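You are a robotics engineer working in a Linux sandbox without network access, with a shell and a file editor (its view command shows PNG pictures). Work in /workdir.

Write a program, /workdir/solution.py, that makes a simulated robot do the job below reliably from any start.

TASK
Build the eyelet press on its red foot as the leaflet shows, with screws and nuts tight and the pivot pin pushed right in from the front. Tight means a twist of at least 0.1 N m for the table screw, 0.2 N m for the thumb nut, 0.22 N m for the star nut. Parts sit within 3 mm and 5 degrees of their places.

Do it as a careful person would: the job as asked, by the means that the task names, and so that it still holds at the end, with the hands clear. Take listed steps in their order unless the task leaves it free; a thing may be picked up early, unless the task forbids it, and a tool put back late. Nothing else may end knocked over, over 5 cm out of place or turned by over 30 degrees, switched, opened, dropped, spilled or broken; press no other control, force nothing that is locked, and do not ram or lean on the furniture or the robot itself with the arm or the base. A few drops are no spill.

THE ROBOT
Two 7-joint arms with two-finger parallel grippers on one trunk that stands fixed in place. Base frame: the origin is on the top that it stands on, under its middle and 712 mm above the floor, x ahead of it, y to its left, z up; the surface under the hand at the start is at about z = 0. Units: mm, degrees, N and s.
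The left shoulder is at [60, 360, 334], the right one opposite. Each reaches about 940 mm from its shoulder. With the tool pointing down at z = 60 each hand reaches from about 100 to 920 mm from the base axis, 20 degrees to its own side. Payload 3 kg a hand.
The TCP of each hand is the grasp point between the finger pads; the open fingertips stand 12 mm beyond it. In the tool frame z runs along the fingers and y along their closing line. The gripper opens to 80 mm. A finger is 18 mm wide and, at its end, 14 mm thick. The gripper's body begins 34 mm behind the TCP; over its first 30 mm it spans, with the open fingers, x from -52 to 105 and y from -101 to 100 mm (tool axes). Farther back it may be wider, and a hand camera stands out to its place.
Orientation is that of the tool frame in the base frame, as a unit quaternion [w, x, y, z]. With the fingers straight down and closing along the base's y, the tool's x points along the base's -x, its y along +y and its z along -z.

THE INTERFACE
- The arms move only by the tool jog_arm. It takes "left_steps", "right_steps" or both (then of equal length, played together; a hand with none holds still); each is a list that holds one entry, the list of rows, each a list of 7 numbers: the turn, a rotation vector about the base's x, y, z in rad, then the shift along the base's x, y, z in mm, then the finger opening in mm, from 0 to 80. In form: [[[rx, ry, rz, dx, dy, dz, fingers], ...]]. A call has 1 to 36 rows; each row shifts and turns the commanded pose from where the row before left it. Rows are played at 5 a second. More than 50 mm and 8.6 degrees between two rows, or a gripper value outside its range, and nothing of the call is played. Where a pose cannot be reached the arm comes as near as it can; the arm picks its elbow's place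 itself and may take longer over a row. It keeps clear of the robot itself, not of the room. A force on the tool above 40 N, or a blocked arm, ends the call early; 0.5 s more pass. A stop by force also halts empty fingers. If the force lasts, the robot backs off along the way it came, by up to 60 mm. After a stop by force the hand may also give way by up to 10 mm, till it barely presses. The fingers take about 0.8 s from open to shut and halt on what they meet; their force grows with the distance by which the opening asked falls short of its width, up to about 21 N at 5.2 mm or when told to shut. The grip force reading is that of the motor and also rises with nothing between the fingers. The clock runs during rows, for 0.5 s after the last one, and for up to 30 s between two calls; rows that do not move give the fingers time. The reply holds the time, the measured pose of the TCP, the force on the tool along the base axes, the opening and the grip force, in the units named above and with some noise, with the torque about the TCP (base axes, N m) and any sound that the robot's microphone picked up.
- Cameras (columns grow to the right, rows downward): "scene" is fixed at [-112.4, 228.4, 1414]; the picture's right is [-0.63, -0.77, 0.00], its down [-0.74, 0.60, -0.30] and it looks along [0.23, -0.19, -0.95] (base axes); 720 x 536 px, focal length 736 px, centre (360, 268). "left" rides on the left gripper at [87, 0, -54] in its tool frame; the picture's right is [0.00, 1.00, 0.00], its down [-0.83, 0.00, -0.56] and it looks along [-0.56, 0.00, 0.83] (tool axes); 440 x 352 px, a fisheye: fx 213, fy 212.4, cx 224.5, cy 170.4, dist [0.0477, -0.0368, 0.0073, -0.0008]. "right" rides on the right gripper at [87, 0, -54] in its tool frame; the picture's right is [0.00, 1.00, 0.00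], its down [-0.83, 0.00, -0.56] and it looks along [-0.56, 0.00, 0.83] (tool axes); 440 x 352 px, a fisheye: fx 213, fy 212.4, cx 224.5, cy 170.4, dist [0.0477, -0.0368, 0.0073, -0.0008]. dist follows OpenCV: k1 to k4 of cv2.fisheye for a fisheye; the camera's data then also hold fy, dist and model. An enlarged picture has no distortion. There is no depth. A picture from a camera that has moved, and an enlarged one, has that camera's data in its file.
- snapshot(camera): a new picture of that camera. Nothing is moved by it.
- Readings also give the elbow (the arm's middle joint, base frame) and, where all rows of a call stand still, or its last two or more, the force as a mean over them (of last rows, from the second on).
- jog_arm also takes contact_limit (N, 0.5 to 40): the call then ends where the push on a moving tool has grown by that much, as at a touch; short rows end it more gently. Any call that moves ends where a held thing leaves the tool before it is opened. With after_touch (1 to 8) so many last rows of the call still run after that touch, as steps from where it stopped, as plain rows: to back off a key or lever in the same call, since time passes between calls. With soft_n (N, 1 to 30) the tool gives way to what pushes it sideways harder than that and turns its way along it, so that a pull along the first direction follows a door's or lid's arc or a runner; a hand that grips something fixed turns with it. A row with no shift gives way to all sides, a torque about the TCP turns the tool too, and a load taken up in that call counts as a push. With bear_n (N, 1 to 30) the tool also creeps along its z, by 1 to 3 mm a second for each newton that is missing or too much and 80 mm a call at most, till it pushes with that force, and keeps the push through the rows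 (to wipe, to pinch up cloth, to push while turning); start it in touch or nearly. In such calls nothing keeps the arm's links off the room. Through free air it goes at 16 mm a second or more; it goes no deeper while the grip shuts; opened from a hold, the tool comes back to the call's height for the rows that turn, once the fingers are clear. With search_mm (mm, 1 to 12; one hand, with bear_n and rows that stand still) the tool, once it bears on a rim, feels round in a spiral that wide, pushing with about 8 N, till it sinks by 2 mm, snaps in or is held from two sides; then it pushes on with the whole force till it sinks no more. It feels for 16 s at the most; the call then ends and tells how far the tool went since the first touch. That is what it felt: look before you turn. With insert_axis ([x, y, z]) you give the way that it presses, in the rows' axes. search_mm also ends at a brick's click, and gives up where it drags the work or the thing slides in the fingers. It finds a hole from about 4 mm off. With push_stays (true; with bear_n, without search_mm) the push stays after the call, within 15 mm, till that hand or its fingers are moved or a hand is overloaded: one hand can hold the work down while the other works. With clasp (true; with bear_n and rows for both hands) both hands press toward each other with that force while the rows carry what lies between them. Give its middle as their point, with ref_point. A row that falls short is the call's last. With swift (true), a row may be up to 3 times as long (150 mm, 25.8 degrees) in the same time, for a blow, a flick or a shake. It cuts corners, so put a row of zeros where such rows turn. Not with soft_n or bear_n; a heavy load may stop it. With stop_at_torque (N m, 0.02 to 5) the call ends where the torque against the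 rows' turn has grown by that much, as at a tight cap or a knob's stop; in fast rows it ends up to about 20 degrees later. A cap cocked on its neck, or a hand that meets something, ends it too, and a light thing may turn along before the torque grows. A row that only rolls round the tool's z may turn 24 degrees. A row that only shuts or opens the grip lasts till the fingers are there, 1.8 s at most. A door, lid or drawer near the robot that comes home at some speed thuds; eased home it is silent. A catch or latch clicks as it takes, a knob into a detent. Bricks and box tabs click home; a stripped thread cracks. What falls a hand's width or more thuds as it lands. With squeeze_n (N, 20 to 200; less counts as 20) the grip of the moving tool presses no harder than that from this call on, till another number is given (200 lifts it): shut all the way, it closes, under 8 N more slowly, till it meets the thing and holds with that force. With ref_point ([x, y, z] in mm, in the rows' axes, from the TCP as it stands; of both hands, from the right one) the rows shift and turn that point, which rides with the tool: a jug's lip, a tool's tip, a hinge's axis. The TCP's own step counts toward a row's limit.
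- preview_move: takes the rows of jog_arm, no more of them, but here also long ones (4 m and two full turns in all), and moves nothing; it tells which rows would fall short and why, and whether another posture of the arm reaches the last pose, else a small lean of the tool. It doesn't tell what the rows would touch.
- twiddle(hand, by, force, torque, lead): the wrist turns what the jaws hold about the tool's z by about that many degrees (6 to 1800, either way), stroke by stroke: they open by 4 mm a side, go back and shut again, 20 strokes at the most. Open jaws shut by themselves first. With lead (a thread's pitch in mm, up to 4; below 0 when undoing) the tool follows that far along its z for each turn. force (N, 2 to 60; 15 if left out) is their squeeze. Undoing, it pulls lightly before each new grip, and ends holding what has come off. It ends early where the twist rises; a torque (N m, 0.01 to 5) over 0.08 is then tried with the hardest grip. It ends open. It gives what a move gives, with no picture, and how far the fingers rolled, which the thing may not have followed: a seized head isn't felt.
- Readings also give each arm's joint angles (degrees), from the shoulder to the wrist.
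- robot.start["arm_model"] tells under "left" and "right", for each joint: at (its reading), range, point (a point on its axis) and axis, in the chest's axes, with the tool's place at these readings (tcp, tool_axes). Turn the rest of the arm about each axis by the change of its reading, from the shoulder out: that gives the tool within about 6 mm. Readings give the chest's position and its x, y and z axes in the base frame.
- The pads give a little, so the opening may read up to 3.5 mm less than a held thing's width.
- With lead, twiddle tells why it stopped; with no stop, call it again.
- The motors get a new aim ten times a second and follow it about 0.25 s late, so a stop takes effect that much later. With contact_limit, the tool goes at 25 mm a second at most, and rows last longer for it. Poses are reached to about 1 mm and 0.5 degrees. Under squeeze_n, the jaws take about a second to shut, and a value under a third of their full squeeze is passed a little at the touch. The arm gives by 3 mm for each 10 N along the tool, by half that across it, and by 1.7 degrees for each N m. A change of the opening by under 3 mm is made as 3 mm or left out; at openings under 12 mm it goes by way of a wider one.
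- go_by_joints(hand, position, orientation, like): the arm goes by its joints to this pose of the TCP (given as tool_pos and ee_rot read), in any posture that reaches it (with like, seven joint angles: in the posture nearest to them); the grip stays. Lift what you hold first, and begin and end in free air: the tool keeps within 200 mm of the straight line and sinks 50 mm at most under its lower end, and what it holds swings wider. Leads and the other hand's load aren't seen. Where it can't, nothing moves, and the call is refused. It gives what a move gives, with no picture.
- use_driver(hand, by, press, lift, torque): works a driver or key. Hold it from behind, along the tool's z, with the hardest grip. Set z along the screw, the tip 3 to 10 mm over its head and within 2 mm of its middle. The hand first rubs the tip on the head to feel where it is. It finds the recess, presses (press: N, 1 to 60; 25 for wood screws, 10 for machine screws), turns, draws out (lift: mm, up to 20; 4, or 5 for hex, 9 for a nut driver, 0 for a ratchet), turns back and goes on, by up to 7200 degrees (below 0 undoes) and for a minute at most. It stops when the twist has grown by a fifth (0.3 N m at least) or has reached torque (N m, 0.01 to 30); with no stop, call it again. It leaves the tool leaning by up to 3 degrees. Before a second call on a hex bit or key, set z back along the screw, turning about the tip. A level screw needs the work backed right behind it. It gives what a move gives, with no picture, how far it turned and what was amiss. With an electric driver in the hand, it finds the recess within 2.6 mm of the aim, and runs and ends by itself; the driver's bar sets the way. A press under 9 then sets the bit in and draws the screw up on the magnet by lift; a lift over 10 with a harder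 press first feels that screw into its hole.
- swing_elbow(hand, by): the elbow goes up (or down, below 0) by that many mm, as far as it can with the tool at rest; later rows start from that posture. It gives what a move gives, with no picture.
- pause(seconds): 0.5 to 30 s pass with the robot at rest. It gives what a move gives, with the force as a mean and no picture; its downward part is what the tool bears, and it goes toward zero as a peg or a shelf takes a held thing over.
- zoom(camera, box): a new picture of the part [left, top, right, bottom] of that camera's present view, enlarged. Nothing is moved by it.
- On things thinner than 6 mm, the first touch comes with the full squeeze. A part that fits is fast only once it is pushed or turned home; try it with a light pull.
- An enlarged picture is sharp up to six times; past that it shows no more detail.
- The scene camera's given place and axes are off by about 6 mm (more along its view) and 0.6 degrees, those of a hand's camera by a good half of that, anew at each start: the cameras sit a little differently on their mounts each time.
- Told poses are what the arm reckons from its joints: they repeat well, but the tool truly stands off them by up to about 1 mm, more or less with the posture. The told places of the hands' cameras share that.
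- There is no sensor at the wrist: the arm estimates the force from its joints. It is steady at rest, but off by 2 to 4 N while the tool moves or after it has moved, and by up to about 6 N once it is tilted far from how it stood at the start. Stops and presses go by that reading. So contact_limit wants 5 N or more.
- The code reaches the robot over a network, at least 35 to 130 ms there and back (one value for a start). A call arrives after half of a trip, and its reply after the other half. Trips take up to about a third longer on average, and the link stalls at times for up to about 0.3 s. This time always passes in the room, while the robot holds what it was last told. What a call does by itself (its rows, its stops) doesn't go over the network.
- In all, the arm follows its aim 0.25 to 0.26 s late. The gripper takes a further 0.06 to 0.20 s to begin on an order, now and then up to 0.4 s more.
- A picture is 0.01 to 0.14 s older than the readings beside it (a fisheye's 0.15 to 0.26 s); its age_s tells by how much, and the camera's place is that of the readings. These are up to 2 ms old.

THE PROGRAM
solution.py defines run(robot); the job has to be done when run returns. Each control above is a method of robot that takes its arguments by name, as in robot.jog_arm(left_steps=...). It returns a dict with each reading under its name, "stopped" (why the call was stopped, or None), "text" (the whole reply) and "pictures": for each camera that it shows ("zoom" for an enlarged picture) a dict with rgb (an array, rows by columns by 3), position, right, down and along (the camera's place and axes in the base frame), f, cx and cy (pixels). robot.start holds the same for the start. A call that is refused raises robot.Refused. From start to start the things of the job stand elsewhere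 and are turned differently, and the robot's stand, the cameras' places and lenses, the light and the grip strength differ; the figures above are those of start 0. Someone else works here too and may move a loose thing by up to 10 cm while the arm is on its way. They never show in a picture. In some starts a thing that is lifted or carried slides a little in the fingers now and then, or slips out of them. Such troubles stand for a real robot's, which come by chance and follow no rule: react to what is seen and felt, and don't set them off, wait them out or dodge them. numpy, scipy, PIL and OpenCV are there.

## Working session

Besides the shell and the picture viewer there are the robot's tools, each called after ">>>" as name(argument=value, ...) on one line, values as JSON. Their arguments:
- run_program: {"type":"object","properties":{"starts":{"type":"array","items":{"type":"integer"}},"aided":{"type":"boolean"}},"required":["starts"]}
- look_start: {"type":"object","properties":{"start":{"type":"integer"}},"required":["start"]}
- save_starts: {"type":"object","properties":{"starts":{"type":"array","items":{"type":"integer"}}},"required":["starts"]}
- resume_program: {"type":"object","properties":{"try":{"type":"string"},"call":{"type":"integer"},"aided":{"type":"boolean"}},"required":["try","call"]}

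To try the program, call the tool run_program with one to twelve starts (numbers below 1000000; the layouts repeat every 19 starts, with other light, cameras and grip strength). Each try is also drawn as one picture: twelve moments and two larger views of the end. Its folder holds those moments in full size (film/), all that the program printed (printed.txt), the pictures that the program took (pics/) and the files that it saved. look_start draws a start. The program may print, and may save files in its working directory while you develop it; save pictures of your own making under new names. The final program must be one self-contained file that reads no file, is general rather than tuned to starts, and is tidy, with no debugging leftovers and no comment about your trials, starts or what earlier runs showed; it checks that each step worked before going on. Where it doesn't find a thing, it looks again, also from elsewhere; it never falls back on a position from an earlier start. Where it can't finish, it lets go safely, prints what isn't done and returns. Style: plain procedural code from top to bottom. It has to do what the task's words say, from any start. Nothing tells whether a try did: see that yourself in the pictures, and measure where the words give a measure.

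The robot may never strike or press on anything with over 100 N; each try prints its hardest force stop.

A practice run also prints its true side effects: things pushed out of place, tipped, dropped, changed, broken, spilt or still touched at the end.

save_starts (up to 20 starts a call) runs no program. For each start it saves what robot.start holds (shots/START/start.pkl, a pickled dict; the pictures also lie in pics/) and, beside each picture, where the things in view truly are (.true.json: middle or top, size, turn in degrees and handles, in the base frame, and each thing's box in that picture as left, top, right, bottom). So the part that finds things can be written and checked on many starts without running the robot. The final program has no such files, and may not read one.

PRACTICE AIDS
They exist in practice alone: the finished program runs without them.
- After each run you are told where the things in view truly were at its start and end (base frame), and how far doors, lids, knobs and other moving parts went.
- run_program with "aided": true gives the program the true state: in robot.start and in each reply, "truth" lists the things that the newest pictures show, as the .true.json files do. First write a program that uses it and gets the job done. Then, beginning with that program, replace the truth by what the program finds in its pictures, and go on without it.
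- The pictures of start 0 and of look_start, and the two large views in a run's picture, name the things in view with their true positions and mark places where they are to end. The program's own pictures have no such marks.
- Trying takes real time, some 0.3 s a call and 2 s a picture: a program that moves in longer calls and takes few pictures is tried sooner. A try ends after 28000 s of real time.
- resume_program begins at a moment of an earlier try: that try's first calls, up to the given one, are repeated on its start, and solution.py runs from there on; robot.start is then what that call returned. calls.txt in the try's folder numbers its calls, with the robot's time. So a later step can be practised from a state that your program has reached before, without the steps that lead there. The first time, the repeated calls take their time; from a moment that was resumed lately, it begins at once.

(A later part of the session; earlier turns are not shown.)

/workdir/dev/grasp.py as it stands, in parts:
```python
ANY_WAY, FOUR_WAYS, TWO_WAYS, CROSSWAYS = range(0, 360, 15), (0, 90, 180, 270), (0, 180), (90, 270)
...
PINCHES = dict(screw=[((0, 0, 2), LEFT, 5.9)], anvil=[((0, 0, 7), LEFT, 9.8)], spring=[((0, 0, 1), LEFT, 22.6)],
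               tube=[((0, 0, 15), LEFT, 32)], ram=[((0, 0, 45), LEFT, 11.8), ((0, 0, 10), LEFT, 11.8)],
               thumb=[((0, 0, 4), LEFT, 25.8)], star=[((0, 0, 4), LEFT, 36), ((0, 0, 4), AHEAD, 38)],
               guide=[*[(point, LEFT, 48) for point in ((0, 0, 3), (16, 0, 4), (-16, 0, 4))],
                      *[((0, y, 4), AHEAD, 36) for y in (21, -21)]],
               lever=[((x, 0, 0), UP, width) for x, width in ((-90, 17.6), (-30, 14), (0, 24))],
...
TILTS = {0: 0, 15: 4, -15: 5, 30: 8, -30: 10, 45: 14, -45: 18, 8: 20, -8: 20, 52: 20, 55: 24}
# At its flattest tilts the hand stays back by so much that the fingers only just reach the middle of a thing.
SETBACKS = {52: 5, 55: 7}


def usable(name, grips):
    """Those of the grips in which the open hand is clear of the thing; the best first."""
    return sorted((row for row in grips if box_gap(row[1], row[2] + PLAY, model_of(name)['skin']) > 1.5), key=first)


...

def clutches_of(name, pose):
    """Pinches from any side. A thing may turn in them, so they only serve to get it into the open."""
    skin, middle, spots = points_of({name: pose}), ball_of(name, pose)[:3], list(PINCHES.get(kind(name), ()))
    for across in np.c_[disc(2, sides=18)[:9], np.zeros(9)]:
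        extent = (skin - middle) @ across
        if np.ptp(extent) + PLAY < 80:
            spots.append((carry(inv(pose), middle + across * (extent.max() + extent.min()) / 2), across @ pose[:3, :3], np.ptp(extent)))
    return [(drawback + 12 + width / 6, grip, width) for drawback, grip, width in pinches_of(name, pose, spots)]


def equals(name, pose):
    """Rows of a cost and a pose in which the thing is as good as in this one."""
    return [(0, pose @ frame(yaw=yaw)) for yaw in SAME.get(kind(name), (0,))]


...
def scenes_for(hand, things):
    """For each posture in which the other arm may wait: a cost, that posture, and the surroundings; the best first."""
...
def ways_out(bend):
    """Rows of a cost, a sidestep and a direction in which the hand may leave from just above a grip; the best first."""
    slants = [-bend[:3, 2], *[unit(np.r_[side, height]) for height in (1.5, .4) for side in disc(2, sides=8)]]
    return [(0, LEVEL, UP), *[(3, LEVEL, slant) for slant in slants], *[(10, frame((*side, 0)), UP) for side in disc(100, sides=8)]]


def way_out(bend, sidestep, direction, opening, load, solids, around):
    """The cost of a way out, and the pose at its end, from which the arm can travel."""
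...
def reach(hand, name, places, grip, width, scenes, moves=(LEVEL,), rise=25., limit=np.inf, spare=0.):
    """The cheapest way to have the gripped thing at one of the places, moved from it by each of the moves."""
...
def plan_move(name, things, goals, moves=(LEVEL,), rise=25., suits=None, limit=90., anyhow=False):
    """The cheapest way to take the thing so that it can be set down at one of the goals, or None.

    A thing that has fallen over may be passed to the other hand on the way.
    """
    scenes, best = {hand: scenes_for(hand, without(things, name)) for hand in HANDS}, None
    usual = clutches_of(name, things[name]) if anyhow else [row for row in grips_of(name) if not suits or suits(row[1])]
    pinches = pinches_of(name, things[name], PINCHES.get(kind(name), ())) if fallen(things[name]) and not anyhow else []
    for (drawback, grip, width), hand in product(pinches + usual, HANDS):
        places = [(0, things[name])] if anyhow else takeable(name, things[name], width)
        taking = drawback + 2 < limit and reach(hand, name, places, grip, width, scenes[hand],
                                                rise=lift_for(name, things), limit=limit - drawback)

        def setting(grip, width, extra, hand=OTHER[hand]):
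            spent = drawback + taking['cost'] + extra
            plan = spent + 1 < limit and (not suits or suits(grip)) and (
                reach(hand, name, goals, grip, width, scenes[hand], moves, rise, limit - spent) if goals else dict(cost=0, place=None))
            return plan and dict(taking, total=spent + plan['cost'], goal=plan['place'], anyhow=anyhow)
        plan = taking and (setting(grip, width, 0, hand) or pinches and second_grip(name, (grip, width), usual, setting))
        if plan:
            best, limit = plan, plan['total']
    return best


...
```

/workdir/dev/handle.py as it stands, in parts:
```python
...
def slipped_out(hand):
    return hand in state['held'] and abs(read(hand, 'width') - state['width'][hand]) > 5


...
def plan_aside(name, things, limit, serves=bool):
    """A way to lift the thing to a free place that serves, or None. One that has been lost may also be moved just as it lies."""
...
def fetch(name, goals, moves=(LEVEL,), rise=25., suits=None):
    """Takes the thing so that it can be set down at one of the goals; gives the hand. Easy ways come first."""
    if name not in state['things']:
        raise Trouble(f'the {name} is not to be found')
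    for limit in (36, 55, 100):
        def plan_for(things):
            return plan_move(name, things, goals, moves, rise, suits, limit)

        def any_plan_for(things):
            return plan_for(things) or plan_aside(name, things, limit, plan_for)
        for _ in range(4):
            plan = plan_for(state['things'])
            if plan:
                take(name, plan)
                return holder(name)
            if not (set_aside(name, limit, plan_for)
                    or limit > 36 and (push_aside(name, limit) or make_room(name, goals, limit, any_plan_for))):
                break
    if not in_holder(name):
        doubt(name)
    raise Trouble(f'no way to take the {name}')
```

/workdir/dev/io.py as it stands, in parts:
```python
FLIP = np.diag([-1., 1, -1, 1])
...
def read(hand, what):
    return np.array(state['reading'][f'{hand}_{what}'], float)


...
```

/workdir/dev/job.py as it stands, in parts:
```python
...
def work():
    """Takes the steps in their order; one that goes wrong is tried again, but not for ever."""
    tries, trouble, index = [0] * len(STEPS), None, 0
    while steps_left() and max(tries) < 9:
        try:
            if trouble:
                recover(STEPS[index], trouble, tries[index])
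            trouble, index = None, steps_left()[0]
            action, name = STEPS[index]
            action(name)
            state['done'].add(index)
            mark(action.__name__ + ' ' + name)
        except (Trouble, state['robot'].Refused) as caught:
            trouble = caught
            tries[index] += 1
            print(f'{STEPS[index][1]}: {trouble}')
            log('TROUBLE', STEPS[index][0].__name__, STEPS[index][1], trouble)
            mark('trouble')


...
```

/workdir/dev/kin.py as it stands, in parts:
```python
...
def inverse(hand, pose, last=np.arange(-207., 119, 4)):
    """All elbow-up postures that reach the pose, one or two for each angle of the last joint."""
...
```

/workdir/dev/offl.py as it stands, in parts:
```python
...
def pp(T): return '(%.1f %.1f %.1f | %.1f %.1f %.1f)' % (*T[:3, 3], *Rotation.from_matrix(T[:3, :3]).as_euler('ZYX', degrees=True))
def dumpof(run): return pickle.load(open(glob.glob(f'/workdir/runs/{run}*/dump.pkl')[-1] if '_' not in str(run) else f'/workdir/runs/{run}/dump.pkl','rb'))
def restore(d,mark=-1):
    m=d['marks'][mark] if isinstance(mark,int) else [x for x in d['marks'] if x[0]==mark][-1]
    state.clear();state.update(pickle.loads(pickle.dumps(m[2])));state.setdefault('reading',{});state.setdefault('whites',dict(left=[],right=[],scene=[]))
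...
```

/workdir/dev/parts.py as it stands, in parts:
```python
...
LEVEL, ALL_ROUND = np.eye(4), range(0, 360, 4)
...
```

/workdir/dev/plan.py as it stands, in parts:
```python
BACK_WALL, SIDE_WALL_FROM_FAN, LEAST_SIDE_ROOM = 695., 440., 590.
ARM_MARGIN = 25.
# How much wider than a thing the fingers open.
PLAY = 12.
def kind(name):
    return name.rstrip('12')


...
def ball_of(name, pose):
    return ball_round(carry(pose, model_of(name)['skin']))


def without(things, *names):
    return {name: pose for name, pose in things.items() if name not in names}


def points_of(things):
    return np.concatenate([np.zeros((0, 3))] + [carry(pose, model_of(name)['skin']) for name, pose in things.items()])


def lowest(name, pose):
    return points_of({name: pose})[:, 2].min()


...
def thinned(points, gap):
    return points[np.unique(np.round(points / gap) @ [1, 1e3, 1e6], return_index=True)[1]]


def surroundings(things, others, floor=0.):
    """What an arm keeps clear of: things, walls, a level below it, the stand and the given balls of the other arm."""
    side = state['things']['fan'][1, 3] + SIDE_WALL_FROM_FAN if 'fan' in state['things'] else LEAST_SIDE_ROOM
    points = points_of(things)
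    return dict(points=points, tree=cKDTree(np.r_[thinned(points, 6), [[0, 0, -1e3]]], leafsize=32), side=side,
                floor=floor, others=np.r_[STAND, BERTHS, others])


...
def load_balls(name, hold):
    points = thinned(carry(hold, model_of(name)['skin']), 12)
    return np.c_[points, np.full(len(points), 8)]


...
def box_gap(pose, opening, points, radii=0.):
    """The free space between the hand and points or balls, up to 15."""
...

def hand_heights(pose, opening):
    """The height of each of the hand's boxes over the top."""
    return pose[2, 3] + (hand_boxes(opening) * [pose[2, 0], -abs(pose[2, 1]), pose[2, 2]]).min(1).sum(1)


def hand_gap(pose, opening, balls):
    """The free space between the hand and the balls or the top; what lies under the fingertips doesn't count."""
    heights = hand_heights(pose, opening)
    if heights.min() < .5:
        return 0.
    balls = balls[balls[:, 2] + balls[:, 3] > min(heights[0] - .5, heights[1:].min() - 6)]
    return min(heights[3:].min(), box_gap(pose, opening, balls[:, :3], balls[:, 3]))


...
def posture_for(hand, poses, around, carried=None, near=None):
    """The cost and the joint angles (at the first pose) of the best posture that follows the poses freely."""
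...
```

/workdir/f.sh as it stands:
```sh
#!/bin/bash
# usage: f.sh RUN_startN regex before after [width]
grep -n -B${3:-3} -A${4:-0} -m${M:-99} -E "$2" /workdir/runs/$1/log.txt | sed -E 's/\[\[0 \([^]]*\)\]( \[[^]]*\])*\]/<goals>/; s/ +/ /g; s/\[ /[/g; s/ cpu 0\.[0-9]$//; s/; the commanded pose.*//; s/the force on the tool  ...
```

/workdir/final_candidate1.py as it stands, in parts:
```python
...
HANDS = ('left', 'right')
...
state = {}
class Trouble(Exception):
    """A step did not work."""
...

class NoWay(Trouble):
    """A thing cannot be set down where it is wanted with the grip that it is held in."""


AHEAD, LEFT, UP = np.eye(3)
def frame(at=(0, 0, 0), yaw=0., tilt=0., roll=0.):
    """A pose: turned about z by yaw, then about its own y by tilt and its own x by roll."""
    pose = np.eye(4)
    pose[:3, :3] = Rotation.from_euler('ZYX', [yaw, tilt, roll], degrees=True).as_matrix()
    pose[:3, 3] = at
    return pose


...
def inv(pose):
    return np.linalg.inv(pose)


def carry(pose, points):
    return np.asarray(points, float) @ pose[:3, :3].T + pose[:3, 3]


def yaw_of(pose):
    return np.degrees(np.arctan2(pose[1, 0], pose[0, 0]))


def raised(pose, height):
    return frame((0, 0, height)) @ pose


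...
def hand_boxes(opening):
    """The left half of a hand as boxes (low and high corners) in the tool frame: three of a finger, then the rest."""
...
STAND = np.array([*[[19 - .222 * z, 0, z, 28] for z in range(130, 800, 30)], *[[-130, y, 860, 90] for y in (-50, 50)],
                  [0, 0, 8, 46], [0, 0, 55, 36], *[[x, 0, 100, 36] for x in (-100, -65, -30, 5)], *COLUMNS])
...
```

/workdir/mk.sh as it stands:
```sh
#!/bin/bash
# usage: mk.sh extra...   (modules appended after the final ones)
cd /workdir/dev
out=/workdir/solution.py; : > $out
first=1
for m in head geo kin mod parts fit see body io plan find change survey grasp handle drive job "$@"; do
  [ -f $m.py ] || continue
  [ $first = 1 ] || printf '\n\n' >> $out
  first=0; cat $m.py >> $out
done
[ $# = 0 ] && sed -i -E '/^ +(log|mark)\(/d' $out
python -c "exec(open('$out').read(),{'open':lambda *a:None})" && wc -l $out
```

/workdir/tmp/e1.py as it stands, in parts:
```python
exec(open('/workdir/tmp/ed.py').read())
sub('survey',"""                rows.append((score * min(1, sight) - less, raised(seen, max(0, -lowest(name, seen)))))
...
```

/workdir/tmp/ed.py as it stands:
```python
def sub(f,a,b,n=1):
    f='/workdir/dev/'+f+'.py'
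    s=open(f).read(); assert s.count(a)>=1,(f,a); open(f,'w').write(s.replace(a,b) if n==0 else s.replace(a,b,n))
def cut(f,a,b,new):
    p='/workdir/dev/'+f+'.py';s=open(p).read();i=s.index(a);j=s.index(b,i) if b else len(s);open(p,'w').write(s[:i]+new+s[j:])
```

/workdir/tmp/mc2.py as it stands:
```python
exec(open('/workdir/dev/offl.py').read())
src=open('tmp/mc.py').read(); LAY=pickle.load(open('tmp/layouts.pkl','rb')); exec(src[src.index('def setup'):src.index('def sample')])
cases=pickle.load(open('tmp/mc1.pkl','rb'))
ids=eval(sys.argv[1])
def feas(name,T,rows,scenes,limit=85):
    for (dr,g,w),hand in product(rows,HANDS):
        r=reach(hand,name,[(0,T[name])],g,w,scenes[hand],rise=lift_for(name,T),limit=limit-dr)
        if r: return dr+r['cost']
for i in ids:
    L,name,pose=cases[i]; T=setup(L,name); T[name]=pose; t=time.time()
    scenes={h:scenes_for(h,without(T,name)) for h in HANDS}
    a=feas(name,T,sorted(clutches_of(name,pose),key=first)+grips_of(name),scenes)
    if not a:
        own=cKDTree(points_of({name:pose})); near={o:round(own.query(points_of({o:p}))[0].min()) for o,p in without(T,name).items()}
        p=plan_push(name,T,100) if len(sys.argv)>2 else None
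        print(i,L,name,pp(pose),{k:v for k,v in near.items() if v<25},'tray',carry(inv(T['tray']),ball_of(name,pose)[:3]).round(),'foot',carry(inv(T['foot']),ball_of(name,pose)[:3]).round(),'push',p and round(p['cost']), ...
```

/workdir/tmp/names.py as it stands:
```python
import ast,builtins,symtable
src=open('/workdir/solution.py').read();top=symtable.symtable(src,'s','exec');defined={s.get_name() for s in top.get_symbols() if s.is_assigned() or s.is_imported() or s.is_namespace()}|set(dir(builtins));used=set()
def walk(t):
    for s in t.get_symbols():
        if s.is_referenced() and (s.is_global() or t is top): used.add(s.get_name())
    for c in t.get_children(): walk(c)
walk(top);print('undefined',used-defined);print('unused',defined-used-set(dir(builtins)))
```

```bash
cd /workdir && cat > tmp/e.py <<'E'
exec(open('tmp/ed.py').read())
cut('grasp','def clutches_of','def equals','''def clutches_of(name, things):
    """Pinches from any side that has room. A thing may turn in them, so they only serve to get it into the open."""
    pose, middle, rows = things[name], ball_of(name, LEVEL)[:3], []
    skin, floor, others = thinned(points_of({name: pose}), 2.5), max(0, lowest(name, pose)), points_of(without(things, name))
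    others = thinned(others[(np.linalg.norm(others - carry(pose, middle), axis=1) < 160) & (others[:, 2] > floor + 1)], 4)
    spots = {tuple(middle), *[point for point, _, _ in PINCHES.get(kind(name), ())], *[(0, 0, 19.5)] * (kind(name) == 'screw')}
    for spot, yaw, (tilt, cost), (x, z, more) in product(sorted(spots), ANY_WAY, without(TILTS, 8, -8, 52).items(), ON_PADS):
        grip = frame(carry(pose, spot), yaw + yaw_of(pose), tilt) @ FLIP @ frame((-x, 0, -z))
        grip[2, 3] += max(0, floor + 1.2 - hand_heights(grip, 0)[0])
        local, (x, _, z) = carry(inv(grip), skin), carry(inv(grip) @ pose, spot)
        across = local[(np.abs(local[:, 0]) < 12) & (local[:, 2] < 13.5), 1]
        if len(across) and np.ptp(across) + PLAY < 80 and abs(x) < 8.5 and z < 11.7:
            grip[:3, 3] += grip[:3, 1] * (across.max() + across.min()) / 2
            if box_gap(grip, np.ptp(across) + PLAY, others) > 2:
                rows.append((12 + cost + more + (np.ptp(across) + np.linalg.norm(spot - middle)) / 6, inv(pose) @ grip, np.ptp(across)))
    return usable(name, rows)


''')
sub('grasp',"SETBACKS = {52: 5, 55: 7}\n","SETBACKS = {52: 5, 55: 7}\n# Where on the pads a thing may be clutched: x and z in the tool frame, and the drawback.\nON_PADS = [(0, 4, 0), (0, 9, 3), (6.5, 9, 6), (-6.5, 9, 6)]\n")
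sub('grasp',"clutches_of(name, things[name]) if","clutches_of(name, things) if")
sub('plan','''def hand_heights(pose, opening):
    """The height of each of the hand's boxes over the top."""
    return pose[2, 3] + (hand_boxes(opening) * [pose[2, 0], -abs(pose[2, 1]), pose[2, 2]]).min(1).sum(1)
''','''def hand_heights(pose, opening, way=UP):
    """The height of each of the hand's boxes over the top, or where it begins along another direction."""
    x, y, z, height = way @ pose[:3]
    return height + (hand_boxes(opening) * [x, -abs(y), z]).min(1).sum(1)
''')
sub('plan','''between the hand and the balls or the top; what''','''between the hand and the balls, the top or the back wall; what''')
sub('plan','''    return min(heights[3:].min(), box_gap(pose, opening, balls[:, :3], balls[:, 3]))''',
'''    wall = max(0, BACK_WALL + hand_heights(pose, opening, -AHEAD).min())
    return min(heights[3:].min(), wall, box_gap(pose, opening, balls[:, :3], balls[:, 3]))''')
sub('plan',"ARM_MARGIN = 25.\n","# Points that cover the fan's plug in the back wall, with y counted from the side wall.\nPLUG = np.mgrid[665:696:10, -680:-629:10, 130:191:10].reshape(3, -1).T\nARM_MARGIN = 25.\n")
sub('plan',"    points = points_of(things)\n    return dict(points","    points = np.r_[points_of(things), PLUG + side * LEFT]\n    return dict(points")
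sub('handle',"abs(read(hand, 'width') - state['width'][hand]) > 5\n","abs(read(hand, 'width') - state['width'][hand]) > min(5, .7 * state['width'][hand])\n")
E
python tmp/e.py; sed -i "s/sorted(clutches_of(name,pose),key=first)+grips_of(name)/clutches_of(name,T)+grips_of(name)/; s/    if not a:/    if a and time.time()-t>0: print('ok',i,name,round(a),'%.0fs'%(time.time()-t),flush=True)\n    if not a:/" tmp/mc2.py
export OMP_NUM_THREADS=1 OPENBLAS_NUM_THREADS=1; ids=$(cat tmp/ids.txt); (timeout 400 python tmp/mc2.py "$ids[::2]+[0,4,6,10,12,16]" > tmp/p0.txt 2>tmp/err.txt &  timeout 400 python tmp/mc2.py "$ids[1::2]+[1,3,5,7,9,11]" > tmp/p1.txt 2>/dev/null; wait); cat tmp/p0.txt tmp/p1.txt | grep ^ok | tr '\n' ';'; echo; cat tmp/p0.txt tmp/p1.txt | grep -v ^ok | sort -n; cat tmp/err.txt
```

```text
ok 2 screw2 38 1s;ok 14 star 49 3s;ok 36 screw2 39 1s;ok 61 ram 39 2s;ok 66 star 38 3s;ok 70 thumb 41 1s;ok 97 star 36 3s;ok 116 star 34 3s;ok 120 screw1 31 1s;ok 152 anvil 42 2s;ok 168 thumb 72 5s;ok 171 screw2 40 1s;ok 183 screw2 41 2s;ok 0 collar 84 1s;ok 4 collar 72 2s;ok 6 star 24 2s;ok 10 spring 63 2s;ok 12 guide 23 3s;ok 16 thumb 17 1s;ok 8 ram 31 1s;ok 19 screw1 32 1s;ok 50 screw1 40 1s;ok 63 screw1 30 2s;ok 76 screw1 35 2s;ok 83 pin 38 3s;ok 100 screw1 31 1s;ok 119 screw2 30 2s;ok 159 screw1 28 1s;ok 169 thumb 43 2s;ok 174 screw2 31 1s;ok 182 screw2 32 1s;ok 209 pin 41 3s;ok 1 screw2 16 1s;ok 3 tube 33 3s;ok 5 thumb 24 1s;ok 7 screw1 27 2s;ok 9 tube 43 3s;ok 11 screw2 32 2s;
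68 17 screw1 (435.4 -516.1 2.8 | 96.7 -81.5 0.0) {'tray': 2, 'screw2': 22} tray [-31.  81.   6.] foot [292. 104.   6.] push None 2s
79 15 tube (163.2 318.3 16.0 | 72.1 90.0 0.0) {} tray [-683. -146.   16.] foot [-382. -161.   16.] push None 15s
88 11 collar (176.5 392.6 0.0 | 31.7 0.0 0.0) {} tray [-585. -275.    4.] foot [-328. -158.    4.] push None 5s
89 13 collar (362.4 -38.9 28.0 | 7.1 0.0 0.0) {'foot': 8, 'table': 0, 'anvil': 2, 'guide': 21, 'screw1': 21, 'screw2': 15} tray [-285.   49.   32.] foot [ 4. 28. 32.] push None 1s
126 2 collar (304.6 -8.8 28.0 | -159.2 0.0 0.0) {'foot': 8, 'table': 0, 'anvil': 13, 'guide': 2, 'thumb': 21, 'screw2': 9} tray [-288.  -39.   32.] foot [ 24. -30.  32.] push None 1s
136 2 star (112.7 -260.6 17.2 | -54.9 0.0 90.0) {} tray [ -29. -238.   17.] foot [ 282. -230.   17.] push None 22s
137 16 ram (437.6 99.3 5.9 | -55.6 -86.3 0.0) {'foot': 3, 'table': 18} tray [-285.   71.   11.] foot [27. 76. 11.] push None 3s
147 10 collar (156.3 333.8 0.0 | 95.1 0.0 0.0) {} tray [-520. -252.    4.] foot [-269. -178.    4.] push None 6s
150 11 anvil (550.5 -172.9 4.8 | 32.5 -76.0 0.0) {} tray [-71. 168.  11.] foot [247. 202.  11.] push None 1s
180 13 screw2 (367.6 -81.1 21.8 | 62.3 -81.5 0.0) {'foot': 0, 'table': 8} tray [-233.   40.   25.] foot [56. 27. 25.] push None 1s
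221 12 tube (38.6 250.5 0.0 | -161.2 0.0 0.0) {} tray [-596. -304.   30.] foot [-285. -296.   30.] push None 8s
239 4 tube (130.7 319.1 16.0 | -43.6 90.0 0.0) {} tray [-499. -176.   16.] foot [-234. -182.   16.] push None 17s
<sys>:0: UserWarning: Gimbal lock detected. Setting third angle to zero since it is not possible to uniquely determine all angles.
```

```bash
cd /workdir && cat > tmp/e.py <<'E'
exec(open('tmp/ed.py').read())
sub('grasp',"12 + cost + more + (np.ptp(across) + np.linalg.norm(spot - middle)) / 6","9 + cost + more + np.ptp(across) / 3 + np.linalg.norm(spot - middle) / 6")
E
python tmp/e.py; cat > tmp/t7.py <<'E'
exec(open('/workdir/dev/offl.py').read())
for run,name in eval(sys.argv[1]):
    d=dumpof(run); restore(d); state['reading']={h+'_joint angles':[-45,-30,0,115,0,95,0] for h in HANDS}; state['failed']=[]
    T=state['things']
    if name not in T: T[name]=state['trail'][name][0]
    if '152' in run: T[name]=state['trail'][name][1]
    t=time.time(); rows=clutches_of(name,T)
    p=plan_aside(name,T,100)
    print(run,name,pp(T[name]),len(rows),p and (p['hand'],round(p['total']),p['anyhow'],round(p['width'],1),pp(p['place']@p['grip']@FLIP),pp(p['goal'])),'%.0fs'%(time.time()-t),flush=True)
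E
grep -h "TROUBLE.*no way to take" runs/065_start11[57]/log.txt runs/073_start133/log.txt | cut -d' ' -f3- | sort | uniq -c
export OMP_NUM_THREADS=1 OPENBLAS_NUM_THREADS=1; python tmp/t7.py "[('075_start152','thumb')]" 2>/dev/null & python tmp/t7.py "[('075_start147','screw2')]"; wait
```

```text
      1 TROUBLE drive screw1 no way to take the driver
      6 TROUBLE mount guide no way to take the guide
      4 TROUBLE mount lever no way to take the lever
      8 TROUBLE mount table no way to take the table
075_start147 screw2 (391.6 -283.6 30.0 | 94.0 -0.0 -180.0) 0 None 6s
075_start152 thumb (683.5 181.3 12.9 | -77.9 -90.0 0.8) 1536 None 15s
```

```bash
cd /workdir && cat > tmp/t8.py <<'E'
exec(open('/workdir/dev/offl.py').read())
d=dumpof('075_start152'); restore(d); state['reading']={h+'_joint angles':[-45,-30,0,115,0,95,0] for h in HANDS}; state['failed']=[]
T=state['things']; name='thumb'; T[name]=state['trail'][name][1]
for hand in HANDS:
    scenes=scenes_for(hand,without(T,name)); around=scenes[0][2]
    solids = np.r_[np.c_[around['points'], np.zeros(len(around['points']))], STAND]
    solids = solids[np.linalg.norm((solids[:, :3] - T[name][:3, 3])[:, :2], axis=1) < 420]
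    n=0
    for dr,g,w in clutches_of(name,T):
        P=T[name]@g
        gap=min(hand_gap(raised(P,h),w+PLAY,solids) for h in (0,25))
        if gap>2 and n<14:
            n+=1
            r=reach(hand,name,[(0,T[name])],g,w,scenes)
            outs=[way_out(raised(P,25),s,di,w+PLAY,load_balls(name,inv(g)),solids,around)[0] for _,s,di in ways_out(raised(P,25))]
            print(hand,'dr %.0f w %.0f'%(dr,w),pp(P@FLIP),'gap %.1f'%gap,'ik',len(inverse(hand,P)),'post %.1f'%posture_for(hand,[P],around)[0],'out %.0f'%min(outs),'reach',r and round(r['cost'],1))
E
python tmp/t8.py 2>/dev/null & python tmp/t7.py "[('065_start115','guide'),('073_start133','lever')]" 2>&1 | tail -3; wait
```

```text
065_start115 guide (493.6 194.8 18.0 | 82.1 90.0 173.9) 10 None 8s
073_start133 lever (334.3 -85.7 145.0 | -90.0 -0.0 0.0) 818 ('right', 5, False, 11.8, '(334.3 -25.7 151.0 | 90.0 0.0 -0.0)', '(180.0 60.0 12.3 | -135.0 -1.3 -0.0)') 5s
```

```bash
cd /workdir && cat >> tmp/t8.py <<'E'
rows=[]
for dr,g,w in clutches_of(name,T):
    P=T[name]@g; hh=hand_heights(P,w+PLAY); wall=BACK_WALL+hand_heights(P,w+PLAY,-AHEAD)
    rows.append((wall.min(),wall.argmin(),hh[3:].min(),box_gap(raised(P,25),w+PLAY,solids[:,:3]),pp(P@FLIP),w,dr))
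for r in sorted(rows,reverse=True)[:12]: print(*[np.round(x,1) if not isinstance(x,str) else x for x in r])
print(points_of({name:T[name]})[:,0].max())
E
python tmp/t8.py 2>/dev/null
```

```text
7.3 0 -1.1 15.0 (670.7 189.9 16.3 | 177.1 55.0 0.0) 19.9 45.6
7.2 0 -18.6 15.0 (670.8 189.6 16.8 | -2.9 -45.0 0.0) 19.4 39.5
6.2 0 -1.1 15.0 (671.8 189.8 16.3 | 177.1 55.0 0.0) 19.9 46.3
6.0 0 -18.6 15.0 (671.9 189.9 16.8 | -2.9 -45.0 0.0) 20.1 40.4
3.5 0 0.7 15.0 (674.4 190.0 18.1 | 177.1 55.0 0.0) 20.5 42.8
3.0 0 -1.1 13.4 (670.9 186.8 16.3 | -167.9 55.0 0.0) 16.2 44.4
2.9 0 -1.1 13.4 (671.0 186.8 16.3 | -167.9 55.0 0.0) 16.2 45.1
2.9 0 -18.6 11.5 (671.0 186.8 16.8 | 12.1 -45.0 0.0) 16.2 38.4
2.8 0 -18.6 11.5 (671.1 186.8 16.8 | 12.1 -45.0 0.0) 16.2 39.1
2.5 0 -16.1 15.0 (675.4 190.1 19.3 | -2.9 -45.0 0.0) 20.7 36.9
2.4 0 0.7 15.0 (675.5 190.1 18.1 | 177.1 55.0 0.0) 20.7 43.6
1.4 0 -16.1 15.0 (676.5 190.0 19.3 | -2.9 -45.0 0.0) 20.7 37.6
694.5970204785589
```

```bash
cd /workdir && cat > tmp/e.py <<'E'
exec(open('tmp/ed.py').read())
sub('grasp',"        grip[2, 3] += max(0, floor + 1.2 - hand_heights(grip, 0)[0])\n        local","        heights = hand_heights(grip, 0)\n        grip[2, 3] += max(0, floor + 1.2 - heights[0], 3 - heights[3:].min())\n        local")
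sub('head','''class NoWay(Trouble):''','''class OutOfReach(Trouble):
    """No hand can get at a thing."""


class NoWay(Trouble):''')
sub('handle',"raise Trouble(f'no way to take the {name}')","raise OutOfReach(f'no way to take the {name}')")
sub('job',"            tries[index] += 1\n","            tries[index] += 3 if isinstance(trouble, OutOfReach) else 1\n")
E
python tmp/e.py; export OMP_NUM_THREADS=1 OPENBLAS_NUM_THREADS=1;python tmp/t7.py "[('075_start152','thumb')]" 2>/dev/null; grep -n "TROUBLE" runs/075_start1{48,50,53}/log.txt | cut -c1-200; ./f.sh 075_start148 "did not stay" 14 1 200 | head -50
```

```text
075_start152 thumb (683.5 181.3 12.9 | -77.9 -90.0 0.8) 1296 None 13s
runs/075_start148/log.txt:70:[175 214s] TROUBLE mount screw1 the left hand was stopped: stopped in row 11 (left hand): the held thing left the tool; the commanded pose is now the measured one
runs/075_start148/log.txt:109:[306 399s] TROUBLE mount screw1 the screw1 did not stay where it was put
runs/075_start148/log.txt:340:[947 1409s] TROUBLE mount thumb the left arm was stopped on its way
runs/075_start148/log.txt:380:[1105 1647s] TROUBLE mount thumb the right hand was stopped: stopped in row 4 (right hand): the held thing left the tool; the commanded pose is now the measured one
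runs/075_start150/log.txt:96:[233 307s] TROUBLE mount screw2 the right arm was stopped on its way
runs/075_start150/log.txt:325:[844 1339s] TROUBLE mount guide no free way for the right arm
runs/075_start150/log.txt:381:[1013 1575s] TROUBLE mount guide the guide did not go home
runs/075_start153/log.txt:249:[636 940s] TROUBLE put_back driver the right arm was stopped on its way
runs/075_start153/log.txt:300:[814 1178s] TROUBLE mount guide the guide is not where it was
runs/075_start153/log.txt:482:[1244 1827s] TROUBLE mount tube the left hand was stopped: stopped in row 19 (left hand): the force on the tool changed by as much as was asked; the commanded pose now li
94-[281 316s] MARK mount table
95-[281 316s] plan_move screw1 <dict> <24> [(0.0 0 0.0 | 0 0.0 0)] 25.00  36 -> None cpu 1.2
96-[281 316s] plan_move screw1 <dict> <32> {limit=36 anyhow=False} -> None cpu 1.3
97-[281 316s] plan_move screw1 <dict> <32> {limit=36 anyhow=True} -> <right tilt 38 cost 3 20 wait -45 at (408.6 -180.2 13.8 | 130.0 0 0.0) top [409. -180. 159.]> cpu 13.6
98-[281 316s] plan_move screw1 <dict> <24> [(0.0 0 0.0 | 0 0.0 0)] 25.00  36 -> <right tilt -83 cost 1 13 wait -45 at (284.2 91.4 13.3 | 123.4 0 -0.2) top [284. 91. 158.]> cpu 12.7
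99-[286 351s] fit screw1 [157] d [0.3 0.15 0 ] [0 0 0.09] score 0.53 sight 1.00
100-[288 357s] fit screw1 [158] d [-0.38 -0.02 0 ] [0. 0 0.37] score 0.58 sight 1.00
101-[293 365s] fit screw1 [159] hold d [0.05 -0.01 0 ] [0. 0 0] score 0.17 sight 0.20
102-[295 372s] take screw1 <right tilt 38 cost 3 20 wait -45 at (408.6 -180.2 13.8 | 130.0 0 0.0) top [409. -180. 159.]> -> None
103-[299 380s] fit screw1 [160] hold d [-0.06 0.02 -5.87] [0 -0.05 0 ] score 0.14 sight 0.19
104-[299 380s] fit screw1 [160] hold d [0.03 0 0.01] [0. 0 0.] score 0.10 sight 0.20
105-[300 386s] bring right <65> -> <right tilt 38 cost 1 0 wait -45 at (279.8 99.7 13.5 | -5.0 -0.1 0) top [280. 100. 159.]>
106-[301 389s] > jog_arm stopped in row 15 (right hand): contact
107-[306 399s] fit screw1 [161, 162] d [1.66 1.71 0.01] [0. 0 0.15] score 0.19 sight 2.00
108:[306 399s] set_down right <65> RAISED Trouble('the screw1 did not stay where it was put')
109:[306 399s] TROUBLE mount screw1 the screw1 did not stay where it was put
110-[306 399s] MARK trouble
```

```bash
cd /workdir && ./f.sh 075_start150 "TROUBLE mount guide" 14 0 210 | head -50; ./f.sh 075_start153 "TROUBLE mount tube" 6 0 230; grep -n "take tube" runs/075_start153/log.txt | cut -c1-200
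```

```text
311-[833 1291s] fit anvil [284] hold d [-0.57 0.01 1.1 ] [0 -0.33 0 ] score 0.67 sight 0.41
312-[833 1291s] fit anvil [284] hold d [-0.1 0.03 0 ] [-0.01 -0.03 0 ] score 0.62 sight 0.39
313-[833 1291s] fit anvil [283, 284] hold d [-0.09 0.04 0 ] [-0.01 -0.01 0 ] score 0.57 sight 0.78
314-[834 1291s] fit foot [283, 284, 285] d [-1.83 0.17 0.01] [0. 0 0.16] score 0.60 sight 0.69
315-[837 1295s] aim right anvil (0.0 0 0 | 150.0 0 0.0) [0 0 -1.] -> (334.1 -235.5 44.8 | -120.1 -30.2 -180.0)
316-[838 1299s] > jog_arm stopped in row 14 (right hand): contact
317-[838 1299s] push_home right anvil (334.1 -235.5 44.8 | -120.1 -30.2 -180.0) [0 0 -1.] -> True
318-[838 1299s] left 1.070964928530266
319-[843 1308s] fit anvil [286, 287] d [-0.84 0.59 -0.68] [-0.52 -0.02 -0.01] score 0.48 sight 1.21
320-[843 1308s] MARK mount anvil
321-[843 1308s] plan_move guide <dict> <goals> [(0.0 0 0.0 | 0 0.0 0)] 26.50  36 -> None cpu 3.1
322-[843 1308s] plan_move guide <dict> <32> {limit=36 anyhow=False} -> <right tilt -15 cost 23 31 wait 0 at (510.7 -69.9 15.7 | -111.3 -15.0 0) top [561. -70. 161.]> cpu 4.7
323-[843 1308s] plan_move guide <dict> <goals> [(0.0 0 0.0 | 0 0.0 0)] 26.50  36 -> <left tilt -15 cost 9 20 wait -45 at (180.0 100.0 15.7 | 180.0 -15.0 0) top [235. 45. 157.]> cpu 24.1
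324-[844 1339s] take guide <right tilt -15 cost 23 31 wait 0 at (510.7 -69.9 15.7 | -111.3 -15.0 0) top [561. -70. 161.]> RAISED Blocked('no free way for the right arm')
325:[844 1339s] TROUBLE mount guide no free way for the right arm
--
367-[999 1550s] fit foot [378, 379, 380] d [-1.94 1.53 0 ] [0 0 -0.18] score 0.61 sight 0.35
368-[1004 1556s] aim right guide (0.0 0 0 | 0 0.0 0) [0 0 -1.] -> (333.5 -286.2 35.5 | -90.5 -29.8 -180.0)
369-[1005 1559s] > jog_arm stopped in row 11 (right hand): contact
370-[1005 1559s] stuck, left 8.3
371-[1006 1563s] pushed, left 8.3
372-[1007 1564s] > jog_arm stopped in row 2 (right hand): contact
373-[1007 1564s] stuck, left 8.3
374-[1008 1568s] pushed, left 8.2
375-[1009 1569s] > jog_arm stopped in row 3 (right hand): contact
376-[1009 1569s] stuck, left 8.2
377-[1010 1572s] pushed, left 8.2
378-[1011 1574s] > jog_arm stopped in row 3 (right hand): contact
379-[1011 1574s] push_home right guide (333.5 -286.2 35.5 | -90.5 -29.8 -180.0) [0 0 -1.] -> False
380-[1013 1575s] fit guide [381] hold d [-0.14 -0.02 -0.1 ] [0 -0.66 0.01] score 0.72 sight 0.61
381:[1013 1575s] TROUBLE mount guide the guide did not go home
476-[1230 1799s] height -2.1 -0.5
477-[1234 1806s] MARK run_down thumb
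478-[1234 1806s] plan_move tube <dict> <goals> [(0.0 0 13.0 | 0 0.0 0)] 94.50  36 -> <left tilt -15 cost 10 19 wait -45 at (545.0 239.8 60.2 | -58.8 -15.0 0) top [545. 240. 318.]> cpu 2.1
479-[1243 1823s] fit tube [403] d [-1.29 1.37 0 ] [0. 0 0.34] score 0.63 sight 1.00
480-[1244 1827s] > jog_arm stopped in row 19 (left hand): contact
481-[1244 1827s] take tube <left tilt -15 cost 10 19 wait -45 at (545.0 239.8 60.2 | -58.8 -15.0 0) top [545. 240. 318.]> RAISED Blocked("the left hand was stopped: stopped in row 19 (left hand): contact
482:[1244 1827s] TROUBLE mount tube the left hand was stopped: stopped in row 19 (left hand): contact
481:[1244 1827s] take tube <left tilt -15 cost 10 19 wait -45 at (545.0 239.8 60.2 | -58.8 -15.0 0.0) top [545. 240. 318.]> RAISED Blocked("the left hand was stopped: stopped in row 19 (left hand): th
499:[1357 1923s] take tube <left tilt 15 cost 33 41 wait -45 at (543.7 241.2 60.2 | 121.5 15.0 -0.0) top [579. 277. 218.]>  -> None cpu 0.5
```

```bash
cd /workdir && ./mk.sh && python tmp/names.py; grep -n "log(\|mark(\|pp(\|short(\|open(" solution.py; python -m pyflakes solution.py 2>/dev/null | head; cp solution.py final_candidate2.py
```

```text
2515 /workdir/solution.py
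undefined set()
unused {'run'}
469:    tone = cv2.GaussianBlur(np.log(picture['rgb'].astype(np.float32) + 25), (0, 0), .9)
1169:            rows.append((min(np.median(changes[spot]), .25) * (1 + tint + alone) - .1 * abs(np.log(spot.sum() / size)), pose))
```

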